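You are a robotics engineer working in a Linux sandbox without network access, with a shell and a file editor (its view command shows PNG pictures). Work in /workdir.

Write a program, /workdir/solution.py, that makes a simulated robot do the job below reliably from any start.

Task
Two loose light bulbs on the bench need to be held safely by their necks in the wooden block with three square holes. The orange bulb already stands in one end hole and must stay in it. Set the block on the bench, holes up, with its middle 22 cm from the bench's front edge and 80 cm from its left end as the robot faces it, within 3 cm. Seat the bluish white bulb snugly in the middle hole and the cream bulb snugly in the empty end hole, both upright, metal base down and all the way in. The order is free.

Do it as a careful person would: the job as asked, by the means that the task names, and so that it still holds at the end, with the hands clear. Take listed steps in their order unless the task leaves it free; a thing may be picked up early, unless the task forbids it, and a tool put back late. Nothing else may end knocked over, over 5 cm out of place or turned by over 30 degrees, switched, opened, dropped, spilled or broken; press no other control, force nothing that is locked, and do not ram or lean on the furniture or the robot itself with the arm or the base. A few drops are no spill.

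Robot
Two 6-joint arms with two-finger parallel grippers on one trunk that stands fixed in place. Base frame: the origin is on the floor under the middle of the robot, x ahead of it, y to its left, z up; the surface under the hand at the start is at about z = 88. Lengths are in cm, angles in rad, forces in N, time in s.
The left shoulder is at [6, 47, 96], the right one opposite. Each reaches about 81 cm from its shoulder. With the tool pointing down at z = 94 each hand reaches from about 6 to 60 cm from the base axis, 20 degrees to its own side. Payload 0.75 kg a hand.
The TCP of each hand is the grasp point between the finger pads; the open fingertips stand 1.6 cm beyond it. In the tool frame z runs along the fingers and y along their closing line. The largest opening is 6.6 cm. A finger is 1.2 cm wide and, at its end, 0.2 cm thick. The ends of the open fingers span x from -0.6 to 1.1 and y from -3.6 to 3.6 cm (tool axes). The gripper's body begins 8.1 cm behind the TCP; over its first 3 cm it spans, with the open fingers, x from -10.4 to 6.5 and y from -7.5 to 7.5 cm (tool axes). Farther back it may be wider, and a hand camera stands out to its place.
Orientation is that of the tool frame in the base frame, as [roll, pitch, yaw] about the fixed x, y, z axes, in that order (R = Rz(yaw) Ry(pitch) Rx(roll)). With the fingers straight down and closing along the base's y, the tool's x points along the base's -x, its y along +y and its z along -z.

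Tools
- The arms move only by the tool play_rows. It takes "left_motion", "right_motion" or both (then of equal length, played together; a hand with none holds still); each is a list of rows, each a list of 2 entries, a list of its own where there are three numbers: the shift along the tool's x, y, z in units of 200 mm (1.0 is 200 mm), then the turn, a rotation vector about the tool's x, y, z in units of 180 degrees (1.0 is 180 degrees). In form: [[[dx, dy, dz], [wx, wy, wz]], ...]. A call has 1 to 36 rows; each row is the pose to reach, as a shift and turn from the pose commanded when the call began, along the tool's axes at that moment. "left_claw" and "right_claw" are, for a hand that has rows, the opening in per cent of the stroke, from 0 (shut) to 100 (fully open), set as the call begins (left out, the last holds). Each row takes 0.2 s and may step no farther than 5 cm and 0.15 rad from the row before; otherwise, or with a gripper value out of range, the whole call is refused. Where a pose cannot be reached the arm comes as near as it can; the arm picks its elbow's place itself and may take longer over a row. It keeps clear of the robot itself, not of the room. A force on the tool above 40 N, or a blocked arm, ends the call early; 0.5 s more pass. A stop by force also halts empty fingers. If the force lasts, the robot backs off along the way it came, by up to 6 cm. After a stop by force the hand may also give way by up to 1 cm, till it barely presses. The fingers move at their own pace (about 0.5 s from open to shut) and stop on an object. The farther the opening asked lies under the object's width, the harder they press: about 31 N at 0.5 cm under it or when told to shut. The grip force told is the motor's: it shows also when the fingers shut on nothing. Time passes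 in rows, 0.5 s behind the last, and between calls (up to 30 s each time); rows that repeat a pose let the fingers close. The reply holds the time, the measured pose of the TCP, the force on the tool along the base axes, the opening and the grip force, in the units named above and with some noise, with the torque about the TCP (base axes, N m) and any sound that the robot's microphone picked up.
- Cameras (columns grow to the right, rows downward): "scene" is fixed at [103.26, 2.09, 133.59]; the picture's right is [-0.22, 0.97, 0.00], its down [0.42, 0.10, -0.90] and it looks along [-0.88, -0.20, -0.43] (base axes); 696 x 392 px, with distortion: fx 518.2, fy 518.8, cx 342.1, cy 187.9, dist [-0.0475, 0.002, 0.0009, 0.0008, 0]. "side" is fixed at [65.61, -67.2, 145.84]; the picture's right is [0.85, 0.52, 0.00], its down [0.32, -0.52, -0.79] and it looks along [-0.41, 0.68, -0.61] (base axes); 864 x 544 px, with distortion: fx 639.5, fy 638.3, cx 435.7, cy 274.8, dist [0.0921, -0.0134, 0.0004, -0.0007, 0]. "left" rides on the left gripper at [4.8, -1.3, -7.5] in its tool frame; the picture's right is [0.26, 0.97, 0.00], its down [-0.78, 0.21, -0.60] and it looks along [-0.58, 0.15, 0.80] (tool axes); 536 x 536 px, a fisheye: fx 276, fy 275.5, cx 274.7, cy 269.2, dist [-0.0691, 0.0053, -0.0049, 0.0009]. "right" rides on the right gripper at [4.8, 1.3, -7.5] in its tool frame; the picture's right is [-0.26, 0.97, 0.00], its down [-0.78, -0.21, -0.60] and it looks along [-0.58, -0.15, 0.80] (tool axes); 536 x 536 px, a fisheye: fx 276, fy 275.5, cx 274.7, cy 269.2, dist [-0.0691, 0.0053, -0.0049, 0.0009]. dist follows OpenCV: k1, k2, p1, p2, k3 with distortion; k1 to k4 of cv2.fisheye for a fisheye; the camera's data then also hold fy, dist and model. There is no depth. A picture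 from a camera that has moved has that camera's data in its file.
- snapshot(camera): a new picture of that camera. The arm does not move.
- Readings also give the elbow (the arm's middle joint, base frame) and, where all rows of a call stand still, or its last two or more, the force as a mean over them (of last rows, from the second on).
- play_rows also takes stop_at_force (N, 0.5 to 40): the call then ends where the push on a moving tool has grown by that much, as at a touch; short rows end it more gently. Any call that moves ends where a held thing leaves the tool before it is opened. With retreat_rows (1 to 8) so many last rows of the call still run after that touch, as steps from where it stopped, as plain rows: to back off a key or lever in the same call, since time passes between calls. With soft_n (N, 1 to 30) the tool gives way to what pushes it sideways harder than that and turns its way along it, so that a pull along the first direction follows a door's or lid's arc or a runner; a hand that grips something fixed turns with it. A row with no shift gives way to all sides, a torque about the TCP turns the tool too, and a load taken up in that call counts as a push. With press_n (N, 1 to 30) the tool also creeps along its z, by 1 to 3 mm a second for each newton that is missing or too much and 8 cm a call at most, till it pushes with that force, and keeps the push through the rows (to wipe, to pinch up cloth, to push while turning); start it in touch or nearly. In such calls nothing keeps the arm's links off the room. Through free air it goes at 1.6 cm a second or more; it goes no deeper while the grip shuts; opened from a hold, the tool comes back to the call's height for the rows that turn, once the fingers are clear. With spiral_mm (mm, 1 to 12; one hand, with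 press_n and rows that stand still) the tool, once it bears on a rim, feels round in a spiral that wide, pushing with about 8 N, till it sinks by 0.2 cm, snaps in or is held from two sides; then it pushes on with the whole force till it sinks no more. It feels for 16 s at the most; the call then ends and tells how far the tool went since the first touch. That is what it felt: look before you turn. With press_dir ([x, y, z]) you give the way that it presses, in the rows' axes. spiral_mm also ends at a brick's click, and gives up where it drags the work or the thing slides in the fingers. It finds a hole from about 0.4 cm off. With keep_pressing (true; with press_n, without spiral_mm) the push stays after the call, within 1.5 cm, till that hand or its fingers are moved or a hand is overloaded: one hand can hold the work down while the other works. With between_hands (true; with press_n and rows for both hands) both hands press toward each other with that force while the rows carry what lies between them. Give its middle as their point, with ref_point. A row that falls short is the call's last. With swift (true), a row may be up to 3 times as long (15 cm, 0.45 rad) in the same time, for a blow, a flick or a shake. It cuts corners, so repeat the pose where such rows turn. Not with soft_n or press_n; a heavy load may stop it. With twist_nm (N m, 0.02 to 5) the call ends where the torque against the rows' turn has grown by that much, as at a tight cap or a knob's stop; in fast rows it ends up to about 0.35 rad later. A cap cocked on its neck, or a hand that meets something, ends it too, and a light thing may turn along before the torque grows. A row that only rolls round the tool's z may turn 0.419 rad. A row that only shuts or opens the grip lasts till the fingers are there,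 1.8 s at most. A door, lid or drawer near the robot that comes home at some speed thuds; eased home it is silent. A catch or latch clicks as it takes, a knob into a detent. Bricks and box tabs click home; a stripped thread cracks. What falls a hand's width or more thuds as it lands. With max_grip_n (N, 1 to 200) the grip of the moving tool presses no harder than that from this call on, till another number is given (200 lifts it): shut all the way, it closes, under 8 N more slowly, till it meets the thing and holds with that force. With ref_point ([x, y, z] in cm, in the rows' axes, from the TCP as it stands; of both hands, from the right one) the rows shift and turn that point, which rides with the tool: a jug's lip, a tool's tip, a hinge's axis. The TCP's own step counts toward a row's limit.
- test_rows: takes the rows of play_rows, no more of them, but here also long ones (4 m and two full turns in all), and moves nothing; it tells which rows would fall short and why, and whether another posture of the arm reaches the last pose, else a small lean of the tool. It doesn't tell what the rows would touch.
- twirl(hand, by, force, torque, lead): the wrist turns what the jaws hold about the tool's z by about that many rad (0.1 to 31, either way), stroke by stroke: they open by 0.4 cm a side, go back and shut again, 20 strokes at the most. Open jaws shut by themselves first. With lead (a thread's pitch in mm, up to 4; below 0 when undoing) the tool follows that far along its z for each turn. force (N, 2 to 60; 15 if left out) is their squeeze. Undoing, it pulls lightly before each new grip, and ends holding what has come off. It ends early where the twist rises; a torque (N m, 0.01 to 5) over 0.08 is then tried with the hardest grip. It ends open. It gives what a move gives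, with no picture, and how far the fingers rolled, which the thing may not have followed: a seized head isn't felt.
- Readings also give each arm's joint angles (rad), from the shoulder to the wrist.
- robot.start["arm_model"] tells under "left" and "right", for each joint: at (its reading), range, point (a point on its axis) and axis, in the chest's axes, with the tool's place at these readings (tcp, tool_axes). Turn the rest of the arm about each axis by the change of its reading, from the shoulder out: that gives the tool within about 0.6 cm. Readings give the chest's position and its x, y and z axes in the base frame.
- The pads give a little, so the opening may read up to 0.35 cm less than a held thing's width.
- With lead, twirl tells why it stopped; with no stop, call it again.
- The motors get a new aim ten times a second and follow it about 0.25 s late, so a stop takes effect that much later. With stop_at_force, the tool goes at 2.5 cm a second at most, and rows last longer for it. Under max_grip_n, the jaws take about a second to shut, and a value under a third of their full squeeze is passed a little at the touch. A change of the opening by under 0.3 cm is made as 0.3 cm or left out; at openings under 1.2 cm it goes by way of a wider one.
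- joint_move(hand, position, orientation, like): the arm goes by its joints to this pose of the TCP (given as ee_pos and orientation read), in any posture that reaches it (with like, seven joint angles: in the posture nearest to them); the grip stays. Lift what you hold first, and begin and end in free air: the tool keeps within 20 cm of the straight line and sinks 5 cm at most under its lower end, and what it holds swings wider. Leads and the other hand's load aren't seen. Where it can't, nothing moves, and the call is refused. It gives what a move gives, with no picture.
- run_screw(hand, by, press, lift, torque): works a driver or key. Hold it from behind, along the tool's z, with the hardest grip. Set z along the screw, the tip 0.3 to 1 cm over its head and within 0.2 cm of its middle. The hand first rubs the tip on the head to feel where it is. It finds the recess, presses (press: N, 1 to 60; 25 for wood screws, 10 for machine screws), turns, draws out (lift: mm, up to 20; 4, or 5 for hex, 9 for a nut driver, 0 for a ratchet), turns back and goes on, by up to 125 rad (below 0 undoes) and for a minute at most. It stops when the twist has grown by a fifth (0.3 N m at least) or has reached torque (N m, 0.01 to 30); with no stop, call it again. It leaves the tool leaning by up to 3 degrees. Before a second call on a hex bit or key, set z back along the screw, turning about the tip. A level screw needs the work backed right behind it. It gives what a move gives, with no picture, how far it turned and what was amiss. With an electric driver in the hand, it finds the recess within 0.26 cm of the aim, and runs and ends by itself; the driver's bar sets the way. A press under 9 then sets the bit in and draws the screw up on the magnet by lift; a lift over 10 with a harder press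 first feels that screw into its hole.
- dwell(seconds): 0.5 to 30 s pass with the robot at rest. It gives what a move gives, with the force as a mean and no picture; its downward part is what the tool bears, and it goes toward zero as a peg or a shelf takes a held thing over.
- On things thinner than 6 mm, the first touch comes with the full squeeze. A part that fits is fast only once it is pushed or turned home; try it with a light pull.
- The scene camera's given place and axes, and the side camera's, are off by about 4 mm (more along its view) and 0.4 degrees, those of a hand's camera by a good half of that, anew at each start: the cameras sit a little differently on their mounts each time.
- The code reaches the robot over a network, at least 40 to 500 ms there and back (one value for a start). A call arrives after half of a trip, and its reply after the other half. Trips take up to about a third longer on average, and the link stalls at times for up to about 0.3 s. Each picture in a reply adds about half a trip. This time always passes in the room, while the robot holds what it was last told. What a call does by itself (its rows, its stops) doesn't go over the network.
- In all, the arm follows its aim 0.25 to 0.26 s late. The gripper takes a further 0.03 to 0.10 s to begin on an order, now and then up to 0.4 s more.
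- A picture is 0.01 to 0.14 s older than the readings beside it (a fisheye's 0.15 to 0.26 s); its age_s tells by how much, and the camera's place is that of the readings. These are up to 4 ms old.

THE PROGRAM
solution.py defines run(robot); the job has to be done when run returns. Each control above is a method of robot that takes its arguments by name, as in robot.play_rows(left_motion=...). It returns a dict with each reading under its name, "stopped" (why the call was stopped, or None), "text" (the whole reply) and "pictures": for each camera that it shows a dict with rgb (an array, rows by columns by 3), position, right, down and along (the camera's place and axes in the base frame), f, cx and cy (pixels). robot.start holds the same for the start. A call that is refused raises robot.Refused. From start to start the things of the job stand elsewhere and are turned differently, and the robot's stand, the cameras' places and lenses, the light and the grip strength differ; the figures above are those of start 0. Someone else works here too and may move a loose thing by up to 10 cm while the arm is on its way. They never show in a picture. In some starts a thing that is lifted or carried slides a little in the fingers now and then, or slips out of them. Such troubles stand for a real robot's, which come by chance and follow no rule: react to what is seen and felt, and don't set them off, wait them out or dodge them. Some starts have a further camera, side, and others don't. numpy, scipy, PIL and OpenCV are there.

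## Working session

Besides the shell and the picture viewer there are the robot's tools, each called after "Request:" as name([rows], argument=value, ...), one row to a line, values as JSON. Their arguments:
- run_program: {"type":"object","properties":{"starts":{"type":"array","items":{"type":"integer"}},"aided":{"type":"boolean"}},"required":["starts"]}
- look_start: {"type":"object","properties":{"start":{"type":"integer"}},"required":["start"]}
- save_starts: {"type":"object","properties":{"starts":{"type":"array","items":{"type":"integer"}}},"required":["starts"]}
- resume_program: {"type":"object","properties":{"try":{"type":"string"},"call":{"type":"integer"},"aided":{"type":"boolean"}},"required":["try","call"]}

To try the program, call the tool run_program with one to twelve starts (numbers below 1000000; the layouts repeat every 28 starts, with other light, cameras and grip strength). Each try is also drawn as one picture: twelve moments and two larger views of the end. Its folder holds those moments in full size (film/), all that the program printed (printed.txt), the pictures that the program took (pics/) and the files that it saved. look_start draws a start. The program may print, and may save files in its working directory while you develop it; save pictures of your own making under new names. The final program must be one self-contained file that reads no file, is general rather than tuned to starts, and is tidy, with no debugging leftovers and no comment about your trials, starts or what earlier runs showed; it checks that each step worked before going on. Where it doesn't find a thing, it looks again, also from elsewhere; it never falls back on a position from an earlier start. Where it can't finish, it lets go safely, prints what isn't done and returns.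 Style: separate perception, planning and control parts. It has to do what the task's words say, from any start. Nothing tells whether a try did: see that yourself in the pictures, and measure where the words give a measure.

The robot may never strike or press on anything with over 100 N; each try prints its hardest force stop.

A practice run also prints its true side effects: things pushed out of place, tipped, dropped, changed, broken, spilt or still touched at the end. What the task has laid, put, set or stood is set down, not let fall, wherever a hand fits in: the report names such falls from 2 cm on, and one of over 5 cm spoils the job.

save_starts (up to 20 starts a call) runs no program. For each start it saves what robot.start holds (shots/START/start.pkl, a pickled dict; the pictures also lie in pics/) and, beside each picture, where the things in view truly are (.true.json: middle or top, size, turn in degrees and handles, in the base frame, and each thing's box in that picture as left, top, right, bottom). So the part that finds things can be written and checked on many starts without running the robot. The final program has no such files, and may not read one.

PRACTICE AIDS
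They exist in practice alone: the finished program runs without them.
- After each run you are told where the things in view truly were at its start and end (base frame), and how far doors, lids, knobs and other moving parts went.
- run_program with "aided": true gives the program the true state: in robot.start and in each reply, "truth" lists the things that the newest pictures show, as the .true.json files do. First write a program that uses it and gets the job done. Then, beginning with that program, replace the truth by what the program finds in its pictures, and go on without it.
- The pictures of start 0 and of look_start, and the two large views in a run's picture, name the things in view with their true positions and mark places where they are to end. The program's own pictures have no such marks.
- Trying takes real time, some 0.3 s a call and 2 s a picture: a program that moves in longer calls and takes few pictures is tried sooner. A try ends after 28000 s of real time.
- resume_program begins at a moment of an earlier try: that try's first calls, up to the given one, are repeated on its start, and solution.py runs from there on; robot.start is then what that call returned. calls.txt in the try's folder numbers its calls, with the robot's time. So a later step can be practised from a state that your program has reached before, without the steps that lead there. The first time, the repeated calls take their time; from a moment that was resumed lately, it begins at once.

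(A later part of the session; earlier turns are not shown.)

```bash
cd /workdir; cat parts/c_detect.py parts/d_world.py
```

```text
# ======================================================================================
# Perception: finding things of which nothing is known yet
# ======================================================================================

WORK_AREA = np.array([[12.0, -65.0], [85.0, 65.0]])
RING = 9
GOOD_SUPPORT = 0.6
HAND_SIGHT = 50.0
GLASS = {  # the least and the most warmth and greenness
    "bluish": np.array([[-0.06, -0.04], [0.05, -0.006]]),
    "cream": np.array([[0.06, -0.025], [0.3, 0.03]]),
    "orange": np.array([[0.42, 0.015], [1.1, 0.12]])}


def ring_scores(image, free):
    """For each pixel, how well the edges around it follow a circle of RING pixels."""
    smooth = cv2.GaussianBlur(image * CHANNEL_WEIGHTS, (0, 0), 0.7)
    dx, dy = (cv2.Sobel(smooth, cv2.CV_32F, *order) / 8 for order in ((1, 0), (0, 1)))
    xx, yy, xy = (dx * dx).sum(2), (dy * dy).sum(2), (dx * dy).sum(2)
    weight = cv2.erode(free, np.ones((3, 3))) / (np.maximum(xx + yy, 0.8 * cv2.blur(xx + yy, (5, 5))) + 0.008 ** 2)
    y, x = np.mgrid[-RING - 2:RING + 3, -RING - 2:RING + 3].astype(np.float32)
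    ring, angle = np.exp(-0.5 * ((np.hypot(x, y) - RING) / 0.6) ** 2), 2 * np.arctan2(y, x)
    ring = ring * (ring > 0.01) / ring.sum()
    score = (cv2.filter2D((xx - yy) * weight, -1, ring * np.cos(angle))
             + cv2.filter2D(2 * xy * weight, -1, ring * np.sin(angle)))
    return score / np.maximum(cv2.blur(free, ring.shape), 0.7)


def globe_candidates(view, count=4):
    """Names and centres of round things of a globe's size and colour just over the bench.
    They are sought in a stereographic copy of the picture, where every ball is a circle."""
    scale = 2 * view.focal[0]
    half = np.array(view.free.shape[::-1]) * (0.6 if view.fisheye else 0.5)
    a, b = np.meshgrid(*(np.arange(-int(h), int(h)) / scale for h in half))
    pixels = view.lens(np.stack([2 * a, 2 * b, 1 - a * a - b * b], -1))
    image, free = sample(view.image, pixels), sample(view.free, pixels)
    found = []
    for radius in 11 * 1.055 ** np.arange(40 if view.fisheye else 26):
        small, small_free = (cv2.resize(layer, None, fx=RING / radius, fy=RING / radius, interpolation=cv2.INTER_AREA)
                             for layer in (image, free))
        score = ring_scores(small, small_free)
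        rows, columns = np.nonzero((score > 0.3) & (score == cv2.dilate(score, np.ones((5, 5)))))
        middle = ((np.column_stack([columns, rows]) + 0.5) * radius / RING - 0.5 - half.astype(int)) / scale
        near, far = (2 * np.arctan(norm(middle) + side * radius / scale) for side in (-1, 1))
        off_axis = (near + far)[:, None] / 2
        rays = np.hstack([unit(middle) * np.sin(off_axis), np.cos(off_axis)])
        found += zip(score[rows, columns], view.pose.place(rays * GLOBE / np.sin((far - near)[:, None] / 2)))
    globes, eye = [], view.pose.p
    for _, centre in sorted(found, key=lambda entry: -entry[0]):
        distance = norm(centre - eye)
        if (LYING_HEIGHT - height_slack(view, centre) < centre[2] - BENCH_Z < GLOBE_HEIGHT + height_slack(view, centre)
                and np.all((WORK_AREA[0] < centre[:2]) & (centre[:2] < WORK_AREA[1]))
                and (distance < HAND_SIGHT or not view.fisheye)
                and not any(norm(np.cross(unit(other - eye), centre - eye)) < 0.8
                            and abs(norm(other - eye) / distance - 1) < 0.13 for _, other in globes)):
            name = glass_colour(view, Pose(centre))
            if name and sum(name == other for other, _ in globes) < count:
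                globes.append((name, centre))
    return globes


def height_slack(view, centre):
    return 2.0 + 0.12 * (view.pose.p[2] - centre[2])


def glass_colour(view, bulb):
    """The name of the bulb's colour; None where its upper part is no smooth glass of such a colour."""
    disc = level_grid((-0.78, 0.79), (-0.78, 0.79), 0.13, 0).reshape(-1, 3)
    disc = disc[norm(disc) < 0.78]
    skin = (disc + np.outer(np.sqrt(1 - norm(disc) ** 2), UP)) @ turn_onto(UP, unit(view.pose.p - bulb.p)).T
    pixels = view.project(bulb.p + GLOBE * skin)
    shown = view.sees(pixels) & (skin @ bulb.z > -0.4)
    if shown.sum() < 20:
        return None
    skin, colours = skin[shown], sample(view.image, pixels[shown])
    shading = np.hstack([skin, skin ** 2, skin * np.roll(skin, 1, 1)])
    roughness = np.abs(colours[:, 0] - shading @ np.linalg.lstsq(shading, colours[:, 0], rcond=None)[0])
    brightness, *tint = np.median(colours, 0) + 1e-6
    if brightness < 0.6 or np.percentile(roughness, 85) > 0.09 * brightness:
        return None
    return next((name for name, (low, high) in GLASS.items()
                 if np.all((low * brightness < tint) & (tint < high * brightness))), None)


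def at_height(view, point, height):
    """The point moved along its line of sight to this height over the bench."""
    eye = view.pose.p
    return eye + (point - eye) * np.clip((BENCH_Z + height - eye[2]) / (point[2] - eye[2] - 1e-9), 0.8, 1.25)


def lying_guesses(view, centre):
    """The two ways of lying with the globe here in which the neck's sides best follow edges."""
    azimuths = np.arange(0, 360, 6) * DEG
    axes = np.cos(LYING_LEAN) * UP - np.sin(LYING_LEAN) * np.array([level(azimuth) for azimuth in azimuths])
    heights = np.linspace(0.5, 5.5, 8)
    sideways = unit(np.cross(axes, centre - view.pose.p))[:, None, None] * np.array([-1, 1])[:, None, None]
    points = (centre + axes[:, None, None] * (heights - GLOBE_HEIGHT)[:, None]
              + sideways * np.interp(heights, *PROFILE.T)[:, None])
    along, across = (np.broadcast_to(a, points.shape).reshape(-1, 3) for a in (axes[:, None, None], sideways))
    sides = Outline(points.reshape(-1, 3), along, across, np.full(len(along), ANY_EDGE))
    offsets, clearness = find_edges(view, *pixel_normals(view, sides), sides.kinds, NEAR_REACH)
    pixels_per_cm = view.focal[0] / norm(centre - view.pose.p)
    score = (clearness / (1 + (offsets / (0.2 * pixels_per_cm)) ** 2)).reshape(len(axes), -1).sum(1)
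    score *= score == ndimage.maximum_filter1d(score, 7, mode="wrap")
    return [Pose(centre, lying_bulb(0, 0, azimuths[k]).R) for k in np.argsort(-score)[:2]]


def bulbs_at(view, name, centre, block):
    """The standing or lying bulbs that explain a globe, each with its merit."""
    def near(height):
        return abs(centre[2] - BENCH_Z - height) < height_slack(view, centre)

    def start(height):
        return centre if view.fisheye else at_height(view, centre, height)

    guesses = [Pose(start(GLOBE_HEIGHT))] if near(GLOBE_HEIGHT) else []
    if name == "orange":
        block = Pose(start(GLOBE_HEIGHT) - [0, 0, PLATE + GLOBE_HEIGHT])
    elif near(LYING_HEIGHT):
        guesses += lying_guesses(view, start(LYING_HEIGHT))
    for guess in guesses:
        things = {name: guess} if block is None else {name: guess, "block": block}
        things = fit(view, things, {name: spread(2.0, 1.5 if view.fisheye else 0.5, (5 if guess.lean else 3) * DEG, 6 * DEG)}, (8, 5, 3, 3))
        share, count = support(view, name, things)
        if share > GOOD_SUPPORT and count >= (55 if guess.lean else 28) and glass_colour(view, things[name]) == name:
            yield count * (share - 0.5), name, things[name]


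def find_bulbs(view, block=None):
    """The bulbs in the picture, by name."""
    found = [entry for name, centre in globe_candidates(view) for entry in bulbs_at(view, name, centre, block)]
    return {name: bulb for _, name, bulb in sorted(found, key=lambda entry: entry[0])}


def find_block(view, bulbs):
    """The block, as the stretch of wood that leads away from under the orange bulb."""
    anchor = at_height(view, bulbs["orange"].p, PLATE + GLOBE_HEIGHT)
    spots = np.array([[x + a, b, BLOCK_HEIGHT] for x in HOLE_OF.values()
                      for a in (-2.2, 0, 2.2) for b in (-2.2, 0, 2.2)])
    guesses = [on_bench(*(anchor - HOLE_OF["orange"] * level(yaw))[:2], yaw) for yaw in np.arange(0, 360, 3) * DEG]
    pixels = view.project(np.array([guess.place(spots) for guess in guesses]))
    wood = np.sum((woodiness(sample(view.image, pixels)) - 0.5) * view.sees(pixels), 1)
    guess = guesses[np.argmax(ndimage.gaussian_filter1d(wood, 1.5, mode="wrap"))]
    things = fit(view, {**bulbs, "block": guess}, {"block": spread(1.5, 1.0, 3 * DEG, 8 * DEG)},
                 (20, 14, 10, 7, 5, 3, 3) if view.fisheye else (10, 7, 5, 3, 3))
    share, count = support(view, "block", things)
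    return things["block"] if share > GOOD_SUPPORT and count >= 80 else None


def benchlike(view, points):
    """1 at the points where the picture has the bench top's colour, -1 where not, 0 where it ends."""
    pixels = view.project(points)
    brightness, warmth, greenness = np.moveaxis(sample(view.image, pixels), -1, 0)
    alike = (np.abs(brightness - 1) < 0.35) & (np.abs(warmth) < 0.08) & (np.abs(greenness) < 0.05)
    return view.sees(pixels) * (2.0 * alike - 1)


def find_bench_edge(view, name, near):
    """The "front" or "corner" of the bench top near a point, where its colour ends on its level.
    Things on the bench leave some of that colour beyond them; the true corner leaves none."""
    shape = OUTLINE_OF[name](Pose([0, 0, 0]), None)[::3]
    beyond = level_grid((1, 22), (2, 14), 2.0, 0).reshape(-1, 3)[:None if name == "corner" else 0]
    places = near + level_grid((-24, 24), (-24, 24) if name == "corner" else (0, 0.1), 0.8, 0).reshape(-1, 1, 3)
    inside, outside = (benchlike(view, places + shape.points + side * shape.across) for side in (1.2, -1.2))
    stray = np.maximum(benchlike(view, places + beyond), 0).sum(1)
    guess = Pose(places[np.argmax(((inside - outside) * np.abs(inside * outside)).sum(1) - 2 * stray), 0])
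    things = fit(view, {name: guess}, {name: spread(2.0, 1e-3, 1e-4, 4 * DEG)}, (20, 14, 10, 7, 5, 3))
    share, count = support(view, name, things)
    runs_on = np.sum(benchlike(view, things[name].place(beyond)) > 0) > 3
    return things[name] if share > 0.45 and count >= 40 and not runs_on else None


# ======================================================================================
# Perception: keeping track of the things and of the hands' true places
# ======================================================================================

THINGS, BENCH_EDGES = ("block", *HOLE_OF), ("front", "corner")
SHORT_SEARCH, LONG_SEARCH = (8, 5, 3, 3), (30, 20, 13, 9, 6, 4, 3, 3)
CLEAR_SUPPORT = 0.85
JOINT_ERRORS = np.array([2.0, 0.7, 0.9, 3.2, 2.4, 3.2]) * DEG
HAND_FLEX = spread(0.22, 0.28, 0.5 * DEG, 0.5 * DEG)
CAMERA_MOUNTING = spread(0.5, 0.5, 0.4 * DEG, 0.4 * DEG)
PICTURE_NOISE = spread(0.05, 0.05, 0.06 * DEG, 0.06 * DEG)
ROUGH, TOUCHED, UNTOUCHED = (np.diag(spread(doubt, 0, 0, 5 * DEG * doubt) ** 2) for doubt in (2.5, 0.7, 0.04))


def at_rest(name, pose, block):
    """The nearest pose in which the thing can rest, and the play that it has there."""
    x, y, _ = pose.p
    if name not in HOLE_OF:
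        return on_bench(x, y, pose.yaw), spread(0.02 if name == "block" else 0.15, 0.02, 0.1 * DEG, 0.2 * DEG)
    if pose.lean > 60 * DEG and pose.p[2] < BENCH_Z + LYING_HEIGHT + 1.2:
        return lying_bulb(x, y, azimuth_of(-pose.z), min(pose.lean, LYING_LEAN)), spread(0.15, 0.2, 4 * DEG, 6 * DEG)
    if pose.lean > 10 * DEG:
        return pose, spread(0.4, 0.4, 8 * DEG, 8 * DEG)
    for seat in () if block is None else (seated_bulb(block, hole) for hole in HOLE_OF):
        if norm(seat.p[:2] - (x, y)) < 2.6:
            return seat, spread(0.25, 0.15, 1.5 * DEG, 1e-3)
    return standing_bulb(x, y), spread(0.04, 0.04, 0.2 * DEG, 1e-3)


def swings(in_hand, step):
    """A held bulb's pose, and those to which it can swing about the line between the fingers."""
    angles = sorted(np.arange(-70 * DEG, 71 * DEG, step), key=abs)
    return Pose(in_hand.p, turn(np.outer(angles, [0, 1, 0])) @ in_hand.R)


def fit_held(view, tool, others, name, guesses):
    """The held bulb's pose in the tool's frame that fits best, and its support; earlier guesses win ties."""
    world_view, view.pose = view.pose, tool.inverse() @ view.pose
    others = {other: tool.inverse() @ pose for other, pose in others.items()}
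    best_merit, best = -np.inf, None
    for guess in guesses:
        things = fit(view, {**others, name: guess}, {name: np.array([0.35, 0.15, 0.35, 2 * DEG, 4 * DEG, 2 * DEG])},
                     LONG_SEARCH[2:] if view.fisheye else SHORT_SEARCH[1:])
        share, count = support(view, name, things)
        if count * (share - 0.5) > best_merit + 1.5:
            best_merit, best = count * (share - 0.5), (things[name], share * (count >= 25))
    view.pose = world_view
    return best


def joint_doubt(arm):
    """The covariance of the joints' errors, which leave the fingertips nearly right in an easy posture."""
    covariance = np.diag(JOINT_ERRORS ** 2)
    shift = arm.jacobian(Pose(arm.shoulder + [45, 0, 0], pointing(0, 0)))[:3] @ np.sqrt(covariance)
    return np.sqrt(covariance) @ np.linalg.inv(np.eye(6) + shift.T @ shift / 0.45 ** 2) @ np.sqrt(covariance)


class Belief:
    """The joint covariance of named errors of six numbers each; pick selects one of them."""

    def __init__(self, names, covariance=0):
        size = 6 * len(names)
        self.pick = dict(zip(names, np.eye(size).reshape(-1, 6, size)))
        self.covariance = np.zeros((size, size)) + covariance

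    def loosened(self, name, fresh, keep=0):
        """The belief after an error has kept only a share of itself and got a fresh part."""
        pick = self.pick[name]
        fade = np.eye(len(pick.T)) - (1 - keep) * pick.T @ pick
        return Belief(self.pick, fade @ self.covariance @ fade + pick.T @ fresh @ pick)


@dataclass
class Sighting:
    """A picture's account of the things and its "camera": what was expected and what was fitted, and
    for each thing in view the supported share of its outline and the number of its points."""
    belief: Belief
    expected: dict
    fitted: dict
    shares: dict

    @property
    def seen(self):
        return [name for name, (share, _) in self.shares.items() if share >= GOOD_SUPPORT]

    @property
    def merit(self):
        return sum(count * max(share - 0.45, 0) for share, count in self.shares.values())


class World:
    """A Kalman filter for the places of the things and the errors of the joints, hands and cameras."""

    def __init__(self, arms, fixed_cameras):
        self.arms, self.things, self.edges = arms, {}, {}
        self.missing, self.grip = set(THINGS), None
        doubts = {**{("joints", hand): joint_doubt(arm) for hand, arm in arms.items()},
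                  **dict.fromkeys(HANDS, np.diag(HAND_FLEX ** 2)),
                  **dict.fromkeys(fixed_cameras, np.diag(CAMERA_MOUNTING ** 2))}
        self.errors = {name: np.zeros(6) for name in doubts}
        self.belief = Belief([*doubts, *THINGS, *BENCH_EDGES])
        for name, doubt in doubts.items():
            self.belief = self.belief.loosened(name, doubt)
        self.looked_from = {}

    def true_tool(self, hand, told):
        arm = self.arms[hand]
        return arm.tools(arm.postures(told) + self.errors["joints", hand]) + self.errors[hand]

    def told_tool(self, hand, true):
        arm = self.arms[hand]
        return arm.tools(arm.postures(true + -self.errors[hand]) - self.errors["joints", hand])

    def carry(self, told):
        """Move the held thing along with the hand."""
        name = self.grip.name
        pose = self.true_tool(self.grip.hand, told) @ self.grip.in_hand
        self.things = (with_block_at(self.things, on_bench(*pose.p[:2], pose.yaw)) if name == "block"
                       else {**self.things, name: pose})
        self.belief = self.belief.loosened(name, TOUCHED)

    def release(self):
        """Take it that the held thing has come to rest."""
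        self.grip = None
        self._adopt(self.things)

    def aim(self, view, camera):
        """Give a view the pose that its camera is believed to have."""
        view.pose = (self.true_tool(camera, view.tool) @ view.tool.inverse() @ view.told if camera in HANDS
                     else view.told + self.errors[camera])

    def add_edge(self, name, pose):
        self.edges[name] = pose
        self.belief = self.belief.loosened(name, ROUGH)

    def update(self, view, camera, edges=()):
        """Take in a picture, and the named edges of the bench in it; returns the names that it shows."""
        self._let_time_pass(view, camera)
        edges = {name: self.edges[name] for name in edges}
        sighting = self._track(view, camera, edges, {})
        unclear = (self.missing | set(sighting.shares)) & set(THINGS) - {*sighting.seen, self._held_bulb()}
        found = self._detect(view, sighting.fitted, unclear) if unclear else {}
        if found:
            sighting = max(sighting, self._track(view, camera, edges, found), key=lambda other: other.merit)
        seen = set(sighting.seen)
        if seen:
            self._take_in(view, camera, sighting)
        if camera in HANDS:
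            self.missing |= {name for name, (share, count) in sighting.shares.items()
                             if name in THINGS and share < 0.35 and count >= 60}
        self.missing -= seen
        if self.grip and self.grip.hand == camera:
            seen |= self._measure_grip(view, seen)
        elif self._held_bulb() in self.missing:
            self._measure_swing(view)
        return seen

    def _held_bulb(self):
        return self.grip.name if self.grip and self.grip.name in HOLE_OF else None

    def _let_time_pass(self, view, camera):
        """A hand flexes anew as it moves, and a thing may have crept."""
        if camera in HANDS:
            step = view.tool - self.looked_from.get(camera, view.tool)
            keep = 0.95 * np.exp(-norm(step[:3]) / 40 - norm(step[3:]) / 1.5)
            self.errors[camera] = keep * self.errors[camera]
            self.belief = self.belief.loosened(camera, (1 - keep ** 2) * np.diag(HAND_FLEX ** 2), keep)
            self.looked_from[camera] = view.tool
        for name in self.things:
            self.belief = self.belief.loosened(name, UNTOUCHED, keep=1)

    def _linear_model(self, view, camera, poses, names):
        """How the camera's and the named things' poses depend on the errors, and their own spreads."""
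        pick = self.belief.pick
        rows, spreads = [pick[camera]], {"camera": PICTURE_NOISE}
        if camera in HANDS:
            joints = self.arms[camera].jacobian(view.tool) @ pick["joints", camera]
            rows = [lever(view.told.p - view.tool.p) @ (joints + pick[camera])]
        for name in names:
            rides = name in HOLE_OF and "block" in poses and is_seated(poses, name)
            rows.append(lever(poses[name].p - poses["block"].p) @ pick["block"] if rides else pick[name])
            spreads[name] = at_rest(name, poses[name], poses.get("block"))[1]
        return np.vstack(rows), spreads

    def _track(self, view, camera, edges, found):
        """Fit the camera and the things in view together, searching ever wider till all fits well."""
        belief, things = self.belief, self._with({**edges, **found})
        for name in found:
            belief = belief.loosened(name, ROUGH)
        self.aim(view, camera)
        expected = {**things, "camera": view.pose}

        def in_view(poses):
            return [name for name in without(poses, self._held_bulb())
                    if (not view.fisheye or norm(poses[name].p - view.pose.p) < HAND_SIGHT)
                    and len(visible_outline(view, name, poses).points) >= (50 if name == "block" else 28)]

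        def attempt(names, reaches, slack):
            view.pose = expected["camera"]
            rows, spreads = self._linear_model(view, camera, things, names)
            spreads.update({name: spreads[name] + spread(slack, 0, 0, 5 * DEG * slack) for name in names})
            fitted = fit(view, things, spreads, reaches, rows @ belief.covariance @ rows.T) if names else things
            shares = {name: support(view, name, fitted) for name in in_view(fitted) if name in names}
            return Sighting(belief, expected, {**fitted, "camera": view.pose}, shares)

        names, wide = in_view(things), LONG_SEARCH if view.fisheye else LONG_SEARCH[2:]
        best = attempt(names, SHORT_SEARCH, 0)
        for slack in (0, 1.0):
            if any(share < CLEAR_SUPPORT for share, _ in best.shares.values()):
                best = max(best, attempt(names, wide, slack), key=lambda sighting: sighting.merit)
        view.pose = best.fitted["camera"] if best.seen else expected["camera"]
        return best

    def _take_in(self, view, camera, sighting):
        """The filter's update. Where a picture is much likelier with one thing moved, it has been moved."""
        names = ["camera", *sighting.seen]
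        view.pose = sighting.fitted["camera"]
        equations, offsets, weights = edge_equations(view, without(sighting.fitted, "camera"), names, 3)
        weighted = equations.T * weights / (1 + offsets ** 2)
        information = weighted @ equations
        drift = np.concatenate([sighting.fitted[name] - sighting.expected[name] for name in names])
        pull = information @ drift + weighted @ offsets
        rows, spreads = self._linear_model(view, camera, sighting.expected, sighting.seen)

        def explained(belief, surprise):
            covariance = rows @ belief.covariance @ rows.T + np.diag(np.concatenate(list(spreads.values())) ** 2)
            gain = np.linalg.inv(np.eye(len(pull)) + information @ covariance)
            steps = covariance @ gain @ pull
            return (pull @ steps + np.linalg.slogdet(gain)[1]) / 2 - surprise, belief, gain, steps

        accounts = [explained(sighting.belief, 0)]
        accounts += [explained(sighting.belief.loosened(name, ROUGH), 5) for name in sighting.seen]
        _, belief, gain, steps = max(accounts, key=lambda account: account[0])
        link = belief.covariance @ rows.T
        change = dict(zip(belief.pick, (link @ gain @ pull).reshape(-1, 6)))
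        self.belief = Belief(belief.pick, belief.covariance - link @ gain @ information @ link.T)
        self.errors = {name: error + change[name] for name, error in self.errors.items()}
        poses = {name: pose + change[name] for name, pose in {**self.things, **self.edges}.items()
                 if name in BENCH_EDGES or name == "block" or "block" not in self.things or not is_seated(self.things, name)}
        poses.update({name: sighting.expected[name] + step for name, step in zip(names, steps.reshape(-1, 6))})
        view.pose = poses.pop("camera")
        if camera in HANDS:
            self.errors[camera] = np.zeros(6)
            self.errors[camera] = view.true_tool() - self.true_tool(camera, view.tool)
        self._adopt(poses)

    def _with(self, poses):
        """The things with some of them at new poses, all at rest but a held bulb."""
        things, poses = self.things, without(poses, self._held_bulb())
        if "block" in poses:
            block = at_rest("block", poses["block"], None)[0]
            things = with_block_at(things, block) if "block" in things else {**things, "block": block}
        return {**things, **{name: at_rest(name, pose, things.get("block"))[0] for name, pose in poses.items()}}

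    def _adopt(self, poses):
        poses = self._with(poses)
        self.things = without(poses, *BENCH_EDGES)
        self.edges.update(without(poses, *THINGS))

    def _detect(self, view, things, unclear):
        """Seek the unclear things afresh. The orange bulb alone doesn't tell whether it has left its hole."""
        bulbs = find_bulbs(view, None if "block" in unclear else things["block"])
        found = {name: pose if pose.lean > 10 * DEG else Pose(at_height(view, pose.p, GLOBE_HEIGHT + PLATE * (name == "orange")))
                 for name, pose in bulbs.items() if name in unclear}
        if "block" in unclear and "orange" in bulbs:
            block = find_block(view, bulbs)
            return without(found, "orange") if block is None else {**found, "block": block}
        return found

    def _measure_grip(self, view, seen):
        """Find how the held thing sits in the hand; returns its name if the picture shows that. A bulb
        that has swung till its globe hides its base counts as missing."""
        name, before, tool = self.grip.name, self.grip.in_hand, view.true_tool()
        if name == "block":
            self.grip.in_hand = tool.inverse() @ self.things["block"]
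            return set()
        others = {other: self.things[other] for other in seen & {"block"}}
        in_hand, share = fit_held(view, tool, others, name, [before])
        if share < CLEAR_SUPPORT or not shows_base(in_hand):
            end_on = Pose(before.p, turn_onto(UP, CAMERA_IN_TOOL - before.p))
            slides = level_grid((-1.6, 1.7), (-0.8, 1.7), 0.8, 0).reshape(-1, 3)[:, [0, 2, 1]]
            globe, _ = fit_held(view, tool, others, name, end_on.shifted(slides))
            in_hand, share = fit_held(view, tool, others, name, [before, *swings(Pose(globe.p, before.R), 10 * DEG)])
        if share < GOOD_SUPPORT:
            return set()
        self.grip.in_hand = in_hand
        self.carry(view.tool)
        if shows_base(in_hand):
            self.missing.discard(name)
        elif differs(in_hand, before, 0.5, 8 * DEG):
            self.missing.add(name)
        return {name}

    def _measure_swing(self, view):
        """Look for the base of the held bulb where the hand's own camera doesn't see it."""
        name, before = self.grip.name, self.grip.in_hand
        tool = self.things[name] @ before.inverse()
        guesses = [guess for guess in swings(before, 5 * DEG) if not shows_base(guess)]
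        in_hand, share = fit_held(view, tool, without(self.things, name), name, guesses or [before])
        things = {**self.things, name: tool @ in_hand}
        if share > GOOD_SUPPORT and supported_stem(view, name, things) >= 18:
            self.grip.in_hand = Pose(before.p, in_hand.R)
            self.things[name] = tool @ self.grip.in_hand
            self.missing.discard(name)
```

```bash
cd /workdir; cat parts/zz_debug.py; cat summ.py; cat t16.py t18.py; ls runs
```

```text
# ---------------- development only ----------------
import pickle, time, traceback
_T = {'warm white bulb': 'cream', 'daylight bulb': 'bluish', 'amber bulb': 'orange', 'bulb holding block': 'block'}
class Recorder:
    def __init__(self, robot):
        self.r, self.Refused, self.start = robot, robot.Refused, robot.start
        self.log = [('start', {}, self.pack(robot.start))]
        self.truth = robot.start.get('truth'); self.t = robot.start.get('time_s', 0); self.n = 0; self.pics = 0
    def pack(self, reply):
        out = dict(reply)
        out['pictures'] = {c: {**p, 'rgb': cv2.imencode('.png', np.asarray(p['rgb'], np.uint8))[1]} for c, p in reply.get('pictures', {}).items()}
        return out
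    def __getattr__(self, name):
        def call(**kw):
            reply = getattr(self.r, name)(**kw)
            self.n += 1; self.pics += name == 'snapshot'
            self.log.append((name, kw, self.pack(reply)))
            if name == 'snapshot': self.truth = reply.get('truth')
            self.t = reply.get('time_s', self.t)
            if reply.get('stopped'): dbg('   STOPPED', reply['stopped'])
            if 'heard' in reply.get('text', ''): dbg('   HEARD', [l for l in reply['text'].split('\n') if 'heard' in l])
            if 'out of reach' in reply.get('text', ''): dbg('   REACH', [l[:150] for l in reply['text'].split('\n') if 'out of reach' in l])
            return reply
        def guarded(**kw):
            try: return call(**kw)
            except self.Refused as e: dbg('   REFUSED', e); raise
        return guarded
_S = {}
def dbg(*a):
    r = _S.get('rec')
    print(f'[{r.n:3d} {r.t:5.0f}]' if r else '', *a, file=_S['out'], flush=True)
def _f(v, n=1): return '[' + ' '.join(f'{x:.{n}f}' for x in np.ravel(v)) + ']'
def _pose(p): return f'{_f(p.p)} az{azimuth_of(p.z)/DEG:.0f} tilt{np.arccos(-p.z[2])/DEG:.0f}'
def _state(world, seen=()):
    T = {_T[t['name']]: t for t in _S['rec'].truth or [] if t['name'] in _T}
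    out = []
    for n, p in world.things.items():
        if n not in seen and n not in world.missing: continue
        c = p.p + [0, 0, 1.4] if n == 'block' else p.p - (GLOBE_HEIGHT - 5.3) * p.z
        s = f"{n[:2]}{'?' if n in world.missing else ''}{_f(c)}" + (f'y{p.yaw/DEG:.0f}' if n == 'block' else f'l{p.lean/DEG:.0f}' if p.lean > 0.01 else '')
        if n in T: s += f"e{_f(c - T[n]['centre'])}" + (f"{wrapped(2*(p.yaw-T[n]['yaw']*DEG))/2/DEG:+.0f}" if n == 'block' else f"L{T[n]['tilt']}" if T[n].get('tilt') else '')
        out.append(s)
    return ' '.join(out)
def _wrap(cls, name, before=None, after=None):
    f = getattr(cls, name)
    def g(self, *a, **k):
        if before: before(self, *a, **k)
        t = time.process_time()
        r = f(self, *a, **k)
        if after: after(self, r, time.process_time() - t, *a, **k)
        return r
    setattr(cls, name, g)
def _plain(o):
    if isinstance(o, Pose): return ('Pose', o.p.copy(), o.R.copy())
    if isinstance(o, Grip): return ('Grip', o.hand, o.name, _plain(o.in_hand))
    if isinstance(o, Belief): return ('Belief', list(o.pick), o.covariance.copy())
    if isinstance(o, dict): return {k: _plain(v) for k, v in o.items() if k != 'arms'}
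    if isinstance(o, set): return set(o)
    return o
_S['states'] = []
def _pre(self, view, camera, edges=()):
    m = _S['job'].machine
    _S['states'].append((_S['rec'].n, camera, _plain(vars(self)), _plain(view.tool), m.mount_errors.get(camera), m.readings.get(camera + '_opening'), list(edges)))
def _upd(self, seen, dt, view, camera, edges=()):
    extra = f' J{_f(self.errors["joints", camera]/DEG)} flex{_f(self.errors[camera][:3])}' if camera in HANDS else ''
    if self.grip and self.grip.name != 'block': extra += f' inhand{_f(self.grip.in_hand.p,2)} ax{_f(self.grip.in_hand.z,2)}'
    dbg(f'  look {camera} {dt:.1f}s', _state(self, seen), extra)
_wrap(World, 'update', before=_pre, after=_upd)
_wrap(Planner, 'plan', after=lambda self, steps, dt, *a, **k: dbg(f'PLAN {dt:.1f}s', ' | '.join(f'{s.hand} {s.name} c{s.cost:.1f} take {_pose(s.take) if s.take else None} to {_f(s.path[-1].p)}' for s in steps or [])))
_wrap(Machine, 'follow', after=lambda self, r, dt, hand, w, speed, corrections=1: corrections and dbg(f'   moved {hand} {_pose(self.tool(hand))} miss{_f((w[-1]-self.tool(hand))[:3],2)} F{_f(self.readings[hand+"_force"],0)}'))
_wrap(Machine, 'set_jaws', after=lambda self, r, dt, hand, *a: dbg(f'   jaws {hand} {self.opening(hand)} F{_f(self.readings[hand+"_force"],0)}'))
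for _n in [n for n, v in vars(Job).items() if callable(v) and n in ('take', 'lift_bulb', 'put_bulb', 'drag_block', 'let_go', 'recover', 'check_result', 'put_aside', 'give_up')]:
    _wrap(Job, _n, before=lambda self, *a, _n=_n, **k: dbg(_n.upper()))
_wrap(Job, 'sight_edge', after=lambda self, e, dt, name, *a: dbg(' edge', name, e[1] and (_f(e[1].p), f'{e[1].yaw/DEG:.1f}')))
_wrap(Job, 'measure_bench', after=lambda self, e, dt: dbg('GOAL', _f(self.goal.p), f'{self.goal.yaw/DEG:.1f}'))
_wrap(Job, 'check_result', after=lambda self, e, dt: dbg('RESULT goal', _f(self.goal.p), 'block', _f(self.world.things['block'].p)))
_init = Trouble.__init__
Trouble.__init__ = lambda self, *a: (dbg('TROUBLE', *a), _init(self, *a))[1]
def run(robot):
    _S['out'] = open('log.txt', 'w') if not getattr(type(robot), 'replay', False) else __import__('sys').stdout
    _S['rec'] = rec = Recorder(robot); _S['states'] = []
    try:
        _S['job'] = job = Job(rec)
        dbg('mount', {h: _f(m, 2) for h, m in job.machine.mount_errors.items()})
        job.run()
    except Exception:
        dbg(traceback.format_exc()); print(traceback.format_exc()[-600:])
    finally:
        dbg('END pics', rec.pics)
        if not getattr(type(robot), 'replay', False):
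            pickle.dump(rec.log, open('log.pkl', 'wb')); pickle.dump(_S['states'], open('states.pkl', 'wb'))
"""one line per run: python3 summ.py 'glob'"""
import sys,glob,pickle,re,numpy as np
for d in sorted(glob.glob('/workdir/runs/'+sys.argv[1]),key=lambda d:(d.split('/')[-1][:3],int(d.split('start')[1]))):
    try: L=pickle.load(open(d+'/log.pkl','rb'))
    except Exception: print(d,'no log'); continue
    txt=open(d+'/log.txt').read(); T={}; hi={}
    for name,kw,r in L:
        for t in r.get('truth') or []:
            T[t['name']]=t
            if t['name'] in('daylight bulb','warm white bulb'): hi[t['name'][0]]=max(hi.get(t['name'][0],0),t['centre'][2]-93.3)
    out=d.split('/')[-1]+f" t{L[-1][2].get('time_s',0):.0f}"
    if T:
        b=T['bulb holding block']; top=T['repair bench top']['top']; e=np.array(b['centre'][:2])-(top[0]-16,top[1]+10)
        out+=f" goal{np.round(e,1).tolist()} yaw{b['yaw']:.0f} z{[T[n]['centre'][2] for n in('daylight bulb','warm white bulb','amber bulb')]} hi{[round(v) for v in hi.values()]}"
    steps=''.join({'LIFT_BULB':'L','PUT_BULB':'P','DRAG_BLOCK':'D','CHECK_RESULT':'C','PUT_ASIDE':'A','GIVE_UP':'G','RECOVER':'!'}[m] for m in re.findall(r'\] (LIFT_BULB|PUT_BULB|DRAG_BLOCK|CHECK_RESULT|PUT_ASIDE|GIVE_UP|RECOVER)',txt))
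    print(out,steps)
    for m in re.findall(r'\[ *(\d+) +\d+\] +(TROUBLE|HEARD|REACH|REFUSED|Traceback) ?(.*)',txt): print('     ',m[0],m[1][0],m[2][:110])
from dev import *
d=load(0); A={h:Arm(d['arm_model'][h],Pose(d['chest position'],np.array(d['chest axes']).T)) for h in HANDS}
def desc(st):
    t=st.take; e=st.path[-1]; kind='D' if st.name=='block' else 'lay' if e.lean>1 else 'S' if e.p[2]>96.1 else 'st'
    return f"{st.hand[0].upper()}{st.name[:3]} {st.cost:.1f} {kind}"+(f"({e.p[0]:.0f},{e.p[1]:.0f})" if kind!='S' else '')+(f"y{e.yaw/DEG:.0f}" if kind=='D' and abs(e.yaw/DEG-90)>3 else '')
def layout(s):
    T=start_things(s); c=T.pop('corner'); return T,goal_of(c.shifted([0,-70,0]),c)
if __name__=='__main__':
  for s in range(*map(int,sys.argv[1].split(':'))):
    T,goal=layout(s); t=time.time(); P=Planner(A,goal,0).plan(T)
    print(s,f'{time.time()-t:.0f}s',' | '.join(map(desc,P)) if P else None,flush=True)
# Monte-Carlo of plans with a toppled bulb
from t16 import *
def case(seed):
    g=np.random.default_rng(seed); T,goal=layout(seed%28); front=goal.p[0]-22
    name,other=g.permutation(['cream','bluish']).tolist()
    if g.random()<0.4: T[other]=seated_bulb(T['block'],other)
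    if g.random()<0.3: T=with_block_at(T,on_bench(*goal.p[:2],np.pi/2))
    for _ in range(500):
        p=T[name].p+g.uniform(3,12)*level(g.uniform(0,7)); b=lying_bulb(*p[:2],g.uniform(0,2*np.pi))
        if front+0.5<p[0]<front+28 and ball_gap(bulb_balls(b),balls_of(without(T,name)))>0.2: break
    T[name]=b
    if ball_gap(bulb_balls(T[other]),balls_of(without(T,other)))<0.5 and not is_seated(T,other): return None
    return T,goal,name
if __name__=='__main__':
  for seed in range(*map(int,sys.argv[1].split(':'))):
    c=case(seed)
    if not c: continue
    T,goal,name=c; t=time.time(); P=Planner(A,goal,0).plan(T); b=T[name]
    print('FAIL' if not P else 'HARD' if max(p.cost for p in P)>7 else 'ok',seed,f'{time.time()-t:.0f}s',name[:3],b.p[:2].round(),f'az{azimuth_of(-b.z)/DEG:.0f} gap{ball_gap(bulb_balls(b),balls_of(without(T,name))):.1f}',' | '.join(map(desc,P)) if P else None,flush=True)
003_start15
004_start0
005_start0
006_start0
007_start0
008_start1
008_start20
008_start23
008_start4
009_start2
009_start3
010_start0
011_start1
011_start2
011_start3
011_start4
012_start0
012_start4
013_start10
013_start11
013_start12
013_start5
013_start6
013_start7
013_start8
013_start9
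014_start1
014_start11
014_start13
014_start2
014_start3
014_start7
015_start1
016_start14
016_start15
016_start16
016_start17
016_start18
016_start19
016_start20
017_start14
017_start21
017_start22
017_start23
017_start24
017_start25
017_start26
017_start27
018_start28
018_start29
018_start30
018_start31
018_start32
018_start33
018_start34
018_start35
018_start36
018_start37
018_start38
018_start39
```

```bash
cd /workdir; grep -v "moved" runs/018_start36/log.txt | sed -n '1,200p' | cut -c1-260 | tail -70
```

```text
[ 91   164]   look right 0.1s bl[52.1 -4.9 97.1]e[0.0 0.0 0.2]L2  J[-0.0 0.3 -0.4 0.3 -0.7 1.6] flex[-0.0 0.0 0.0] inhand[0.17 0.05 -0.48] ax[-0.99 0.02 0.11]
[ 92   164]   look scene 0.8s bl[52.1 -4.9 89.4]y90e[0.0 0.0 0.0]+0 or[52.1 3.1 93.8]e[0.1 0.0 0.0] cr[48.9 -33.3 93.3]e[0.1 -0.0 0.0]  inhand[0.17 0.05 -0.48] ax[-0.99 0.02 0.11]
[ 92   164] TROUBLE not seen where expected: block
[ 92   164] RECOVER
[ 93   164]   look scene 0.8s bl[52.1 -4.9 89.4]y90e[0.0 0.0 0.0]+0 or[52.1 3.1 93.8]e[0.1 0.0 0.0] cr[48.9 -33.3 93.3]e[0.1 -0.0 0.0]  inhand[0.17 0.05 -0.48] ax[-0.99 0.02 0.11]
[ 94   164]   look side 0.9s bl[52.1 -4.9 89.4]y90e[0.0 0.0 0.0]+0 or[52.1 3.1 93.8]e[0.1 0.0 0.0] cr[48.9 -33.3 93.3]e[0.1 -0.0 0.0]  inhand[0.17 0.05 -0.48] ax[-0.99 0.02 0.11]
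[ 94   164] PLAN 0.2s right bluish c4.9 take None to [52.1 -4.9 96.3] | right cream c2.5 take [49.2 -33.4 95.8] az-12 tilt45 to [52.2 -12.9 96.3]
[ 94   164] PUT_BULB
[ 97   170]   look right 1.8s bl[52.2 -4.9 97.5]e[0.1 0.1 0.1]L2  J[-0.0 0.3 -0.4 0.3 -0.7 1.6] flex[-0.0 0.0 0.0] inhand[0.21 0.05 -0.46] ax[-0.99 0.02 0.11]
[100   174]   look right 1.8s bl[52.1 -4.9 96.9]e[0.0 0.0 0.1]L2  J[-0.0 0.3 -0.4 0.3 -0.7 1.6] flex[-0.0 0.0 0.0] inhand[0.21 0.04 -0.46] ax[-0.99 0.02 0.11]
[101   174]   look right 0.1s bl[52.1 -4.9 96.9]e[0.0 0.1 0.2]L2  J[-0.0 0.3 -0.4 0.3 -0.7 1.6] flex[-0.0 0.0 0.0] inhand[0.27 0.06 -0.50] ax[-0.99 0.02 0.11]
[102   174]   look scene 0.7s bl[52.1 -4.9 89.4]y90e[0.0 0.0 0.0]+0 or[52.1 3.1 93.8]e[0.1 0.0 0.0] cr[48.9 -33.3 93.3]e[0.1 -0.0 0.0]  inhand[0.27 0.06 -0.50] ax[-0.99 0.02 0.11]
[102   174] TROUBLE not seen where expected: block
[102   174] RECOVER
[105   179]   look scene 0.8s bl[52.1 -4.9 89.4]y90e[0.0 0.0 0.0]+0 or[52.1 3.1 93.8]e[0.1 0.0 0.0] cr[48.9 -33.3 93.3]e[0.1 -0.0 0.0]  inhand[0.27 0.06 -0.50] ax[-0.99 0.02 0.11]
[106   179]   look side 1.0s bl[52.1 -4.9 89.4]y90e[0.0 0.0 0.0]+0 or[52.1 3.1 93.8]e[0.1 0.0 0.0] cr[48.9 -33.3 93.3]e[0.1 -0.0 0.0]  inhand[0.27 0.06 -0.50] ax[-0.99 0.02 0.11]
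[106   179] PLAN 0.2s right bluish c4.6 take None to [52.1 -4.9 96.3] | right cream c2.5 take [49.1 -33.4 95.8] az-12 tilt45 to [52.2 -12.9 96.3]
[106   179] PUT_BULB
[109   183]   look right 1.9s bl[52.1 -5.0 97.7]e[0.0 0.1 0.1]L2  J[-0.0 0.3 -0.4 0.3 -0.7 1.6] flex[-0.0 0.0 0.0] inhand[0.23 0.07 -0.48] ax[-0.99 0.01 0.11]
[111   187]   look right 2.1s bl[52.1 -4.9 97.1]e[0.0 0.1 0.2]L2  J[-0.0 0.3 -0.4 0.3 -0.7 1.6] flex[-0.0 0.0 0.0] inhand[0.19 0.06 -0.47] ax[-0.99 0.02 0.11]
[112   187]   look right 2.2s bl[52.1 -4.9 97.0]l1e[0.0 0.1 0.1]L2  J[-0.0 0.3 -0.4 0.3 -0.7 1.6] flex[-0.0 0.0 0.0] inhand[0.24 0.05 -0.47] ax[-0.99 0.01 0.12]
[113   187]   look scene 0.7s bl[52.1 -4.9 89.4]y90e[0.0 0.0 0.0]+0 or[52.1 3.1 93.8]e[0.1 0.0 0.0] cr[48.9 -33.3 93.3]e[0.1 -0.0 0.0]  inhand[0.24 0.05 -0.47] ax[-0.99 0.01 0.12]
[113   187] TROUBLE not seen where expected: block
[113   187] RECOVER
[114   187]   look scene 0.8s bl[52.1 -4.9 89.4]y90e[0.0 0.0 0.0]+0 or[52.1 3.1 93.8]e[0.1 0.0 0.0] cr[48.9 -33.3 93.3]e[0.1 -0.0 0.0]  inhand[0.24 0.05 -0.47] ax[-0.99 0.01 0.12]
[115   187]   look side 0.7s bl[52.1 -4.9 89.4]y90e[0.0 0.0 0.0]+0 or[52.1 3.1 93.8]e[0.1 0.0 0.0] cr[48.9 -33.3 93.3]e[0.1 -0.0 0.0]  inhand[0.24 0.05 -0.47] ax[-0.99 0.01 0.12]
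[115   187] PLAN 0.1s right bluish c5.7 take None to [52.1 -4.9 96.3] | right cream c2.5 take [49.1 -33.4 95.8] az-12 tilt45 to [52.2 -12.9 96.3]
[115   187] PUT_BULB
[118   196]   look right 2.1s bl[52.3 -4.9 97.6]l2e[0.1 0.0 0.1]L3  J[-0.0 0.3 -0.4 0.3 -0.7 1.6] flex[-0.0 0.0 0.0] inhand[0.19 0.05 -0.47] ax[-1.00 0.02 0.09]
[122   201]   look right 0.1s bl[52.1 -4.9 96.9]l1e[0.1 0.0 0.1]L1  J[-0.0 0.3 -0.4 0.3 -0.7 1.6] flex[-0.0 0.0 0.0] inhand[0.23 0.05 -0.44] ax[-0.99 0.02 0.10]
[123   201]   look right 0.1s bl[52.1 -4.9 96.9]l1e[0.1 0.0 0.1]L1  J[-0.0 0.3 -0.4 0.3 -0.7 1.6] flex[-0.0 0.0 0.0] inhand[0.23 0.05 -0.45] ax[-0.99 0.02 0.10]
[124   201]   look scene 0.9s bl[52.1 -4.9 89.4]y90e[0.0 0.0 0.0]+0 or[52.1 3.1 93.8]e[0.1 0.0 0.0] cr[48.9 -33.3 93.3]e[0.1 -0.0 0.0]  inhand[0.23 0.05 -0.45] ax[-0.99 0.02 0.10]
[124   201] TROUBLE not seen where expected: block
[124   201] RECOVER
[125   201]   look scene 0.7s bl[52.1 -4.9 89.4]y90e[0.0 0.0 0.0]+0 or[52.1 3.1 93.8]e[0.1 0.0 0.0] cr[48.9 -33.3 93.3]e[0.1 -0.0 0.0]  inhand[0.23 0.05 -0.45] ax[-0.99 0.02 0.10]
[126   201]   look side 0.7s bl[52.1 -4.9 89.4]y90e[0.0 0.0 0.0]+0 or[52.1 3.1 93.8]e[0.1 0.0 0.0] cr[48.9 -33.3 93.3]e[0.1 -0.0 0.0]  inhand[0.23 0.05 -0.45] ax[-0.99 0.02 0.10]
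[126   201] PLAN 0.2s right bluish c4.5 take None to [52.1 -4.9 96.3] | right cream c2.5 take [49.1 -33.4 95.8] az-12 tilt45 to [52.2 -12.9 96.3]
[126   201] PUT_BULB
[129   207]   look right 0.1s bl[52.2 -4.8 97.6]l1e[0.1 -0.0 0.1]L2  J[-0.0 0.3 -0.4 0.3 -0.7 1.6] flex[-0.0 0.0 0.0] inhand[0.22 0.07 -0.45] ax[-1.00 0.03 0.09]
[132   209]   look right 1.8s bl[52.0 -4.9 97.0]l1e[0.0 0.0 0.1]L1  J[-0.0 0.3 -0.4 0.3 -0.7 1.6] flex[-0.0 0.0 0.0] inhand[0.20 0.08 -0.50] ax[-0.99 0.02 0.11]
[133   209]   look right 2.1s bl[52.0 -4.9 96.9]l1e[0.0 0.1 0.1]L1  J[-0.0 0.3 -0.4 0.3 -0.7 1.6] flex[-0.0 0.0 0.0] inhand[0.29 0.03 -0.50] ax[-0.99 0.02 0.11]
[134   209]   look scene 0.8s bl[52.1 -4.9 89.4]y90e[0.0 0.0 0.0]+0 or[52.1 3.1 93.8]e[0.1 0.0 0.0] cr[48.9 -33.3 93.3]e[0.1 -0.0 0.0]  inhand[0.29 0.03 -0.50] ax[-0.99 0.02 0.11]
[134   209] TROUBLE not seen where expected: block
[134   209] RECOVER
[137   216]   look scene 0.7s bl[52.1 -4.9 89.4]y90e[0.0 0.0 0.0]+0 or[52.1 3.1 93.8]e[0.1 0.0 0.0] cr[48.9 -33.3 93.3]e[0.1 -0.0 0.0]  inhand[0.29 0.03 -0.50] ax[-0.99 0.02 0.11]
[138   216]   look side 0.6s bl[52.1 -4.9 89.4]y90e[0.0 -0.0 0.0]+0 or[52.1 3.1 93.8]e[0.1 -0.0 0.0] cr[48.9 -33.3 93.3]e[0.1 -0.0 0.0]  inhand[0.29 0.03 -0.50] ax[-0.99 0.02 0.11]
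[138   216] GIVE_UP
[138   216] PUT_ASIDE
[138   216] Traceback (most recent call last):
  File "solution.py", line 2116, in run
    job.run()
    ~~~~~~~^^
  File "solution.py", line 2025, in run
    self.give_up()
    ~~~~~~~~~~~~^^
  File "solution.py", line 2080, in g
    r = f(self, *a, **k)
  File "solution.py", line 1995, in give_up
    self.put_aside()
    ~~~~~~~~~~~~~~^^
  File "solution.py", line 2080, in g
    r = f(self, *a, **k)
  File "solution.py", line 1911, in put_aside
    steps = Planner(self.arms, self.goal, 0).plan(self.world.things, self.world.grip, only_put_aside=True)
  File "solution.py", line 2081, in g
    if after: after(self, r, time.process_time() - t, *a, **k)
              ~~~~~^^^^^^^^^^^^^^^^^^^^^^^^^^^^^^^^^^^^^^^^^^^
TypeError: <lambda>() got an unexpected keyword argument 'only_put_aside'

[138   216] END pics 61
```

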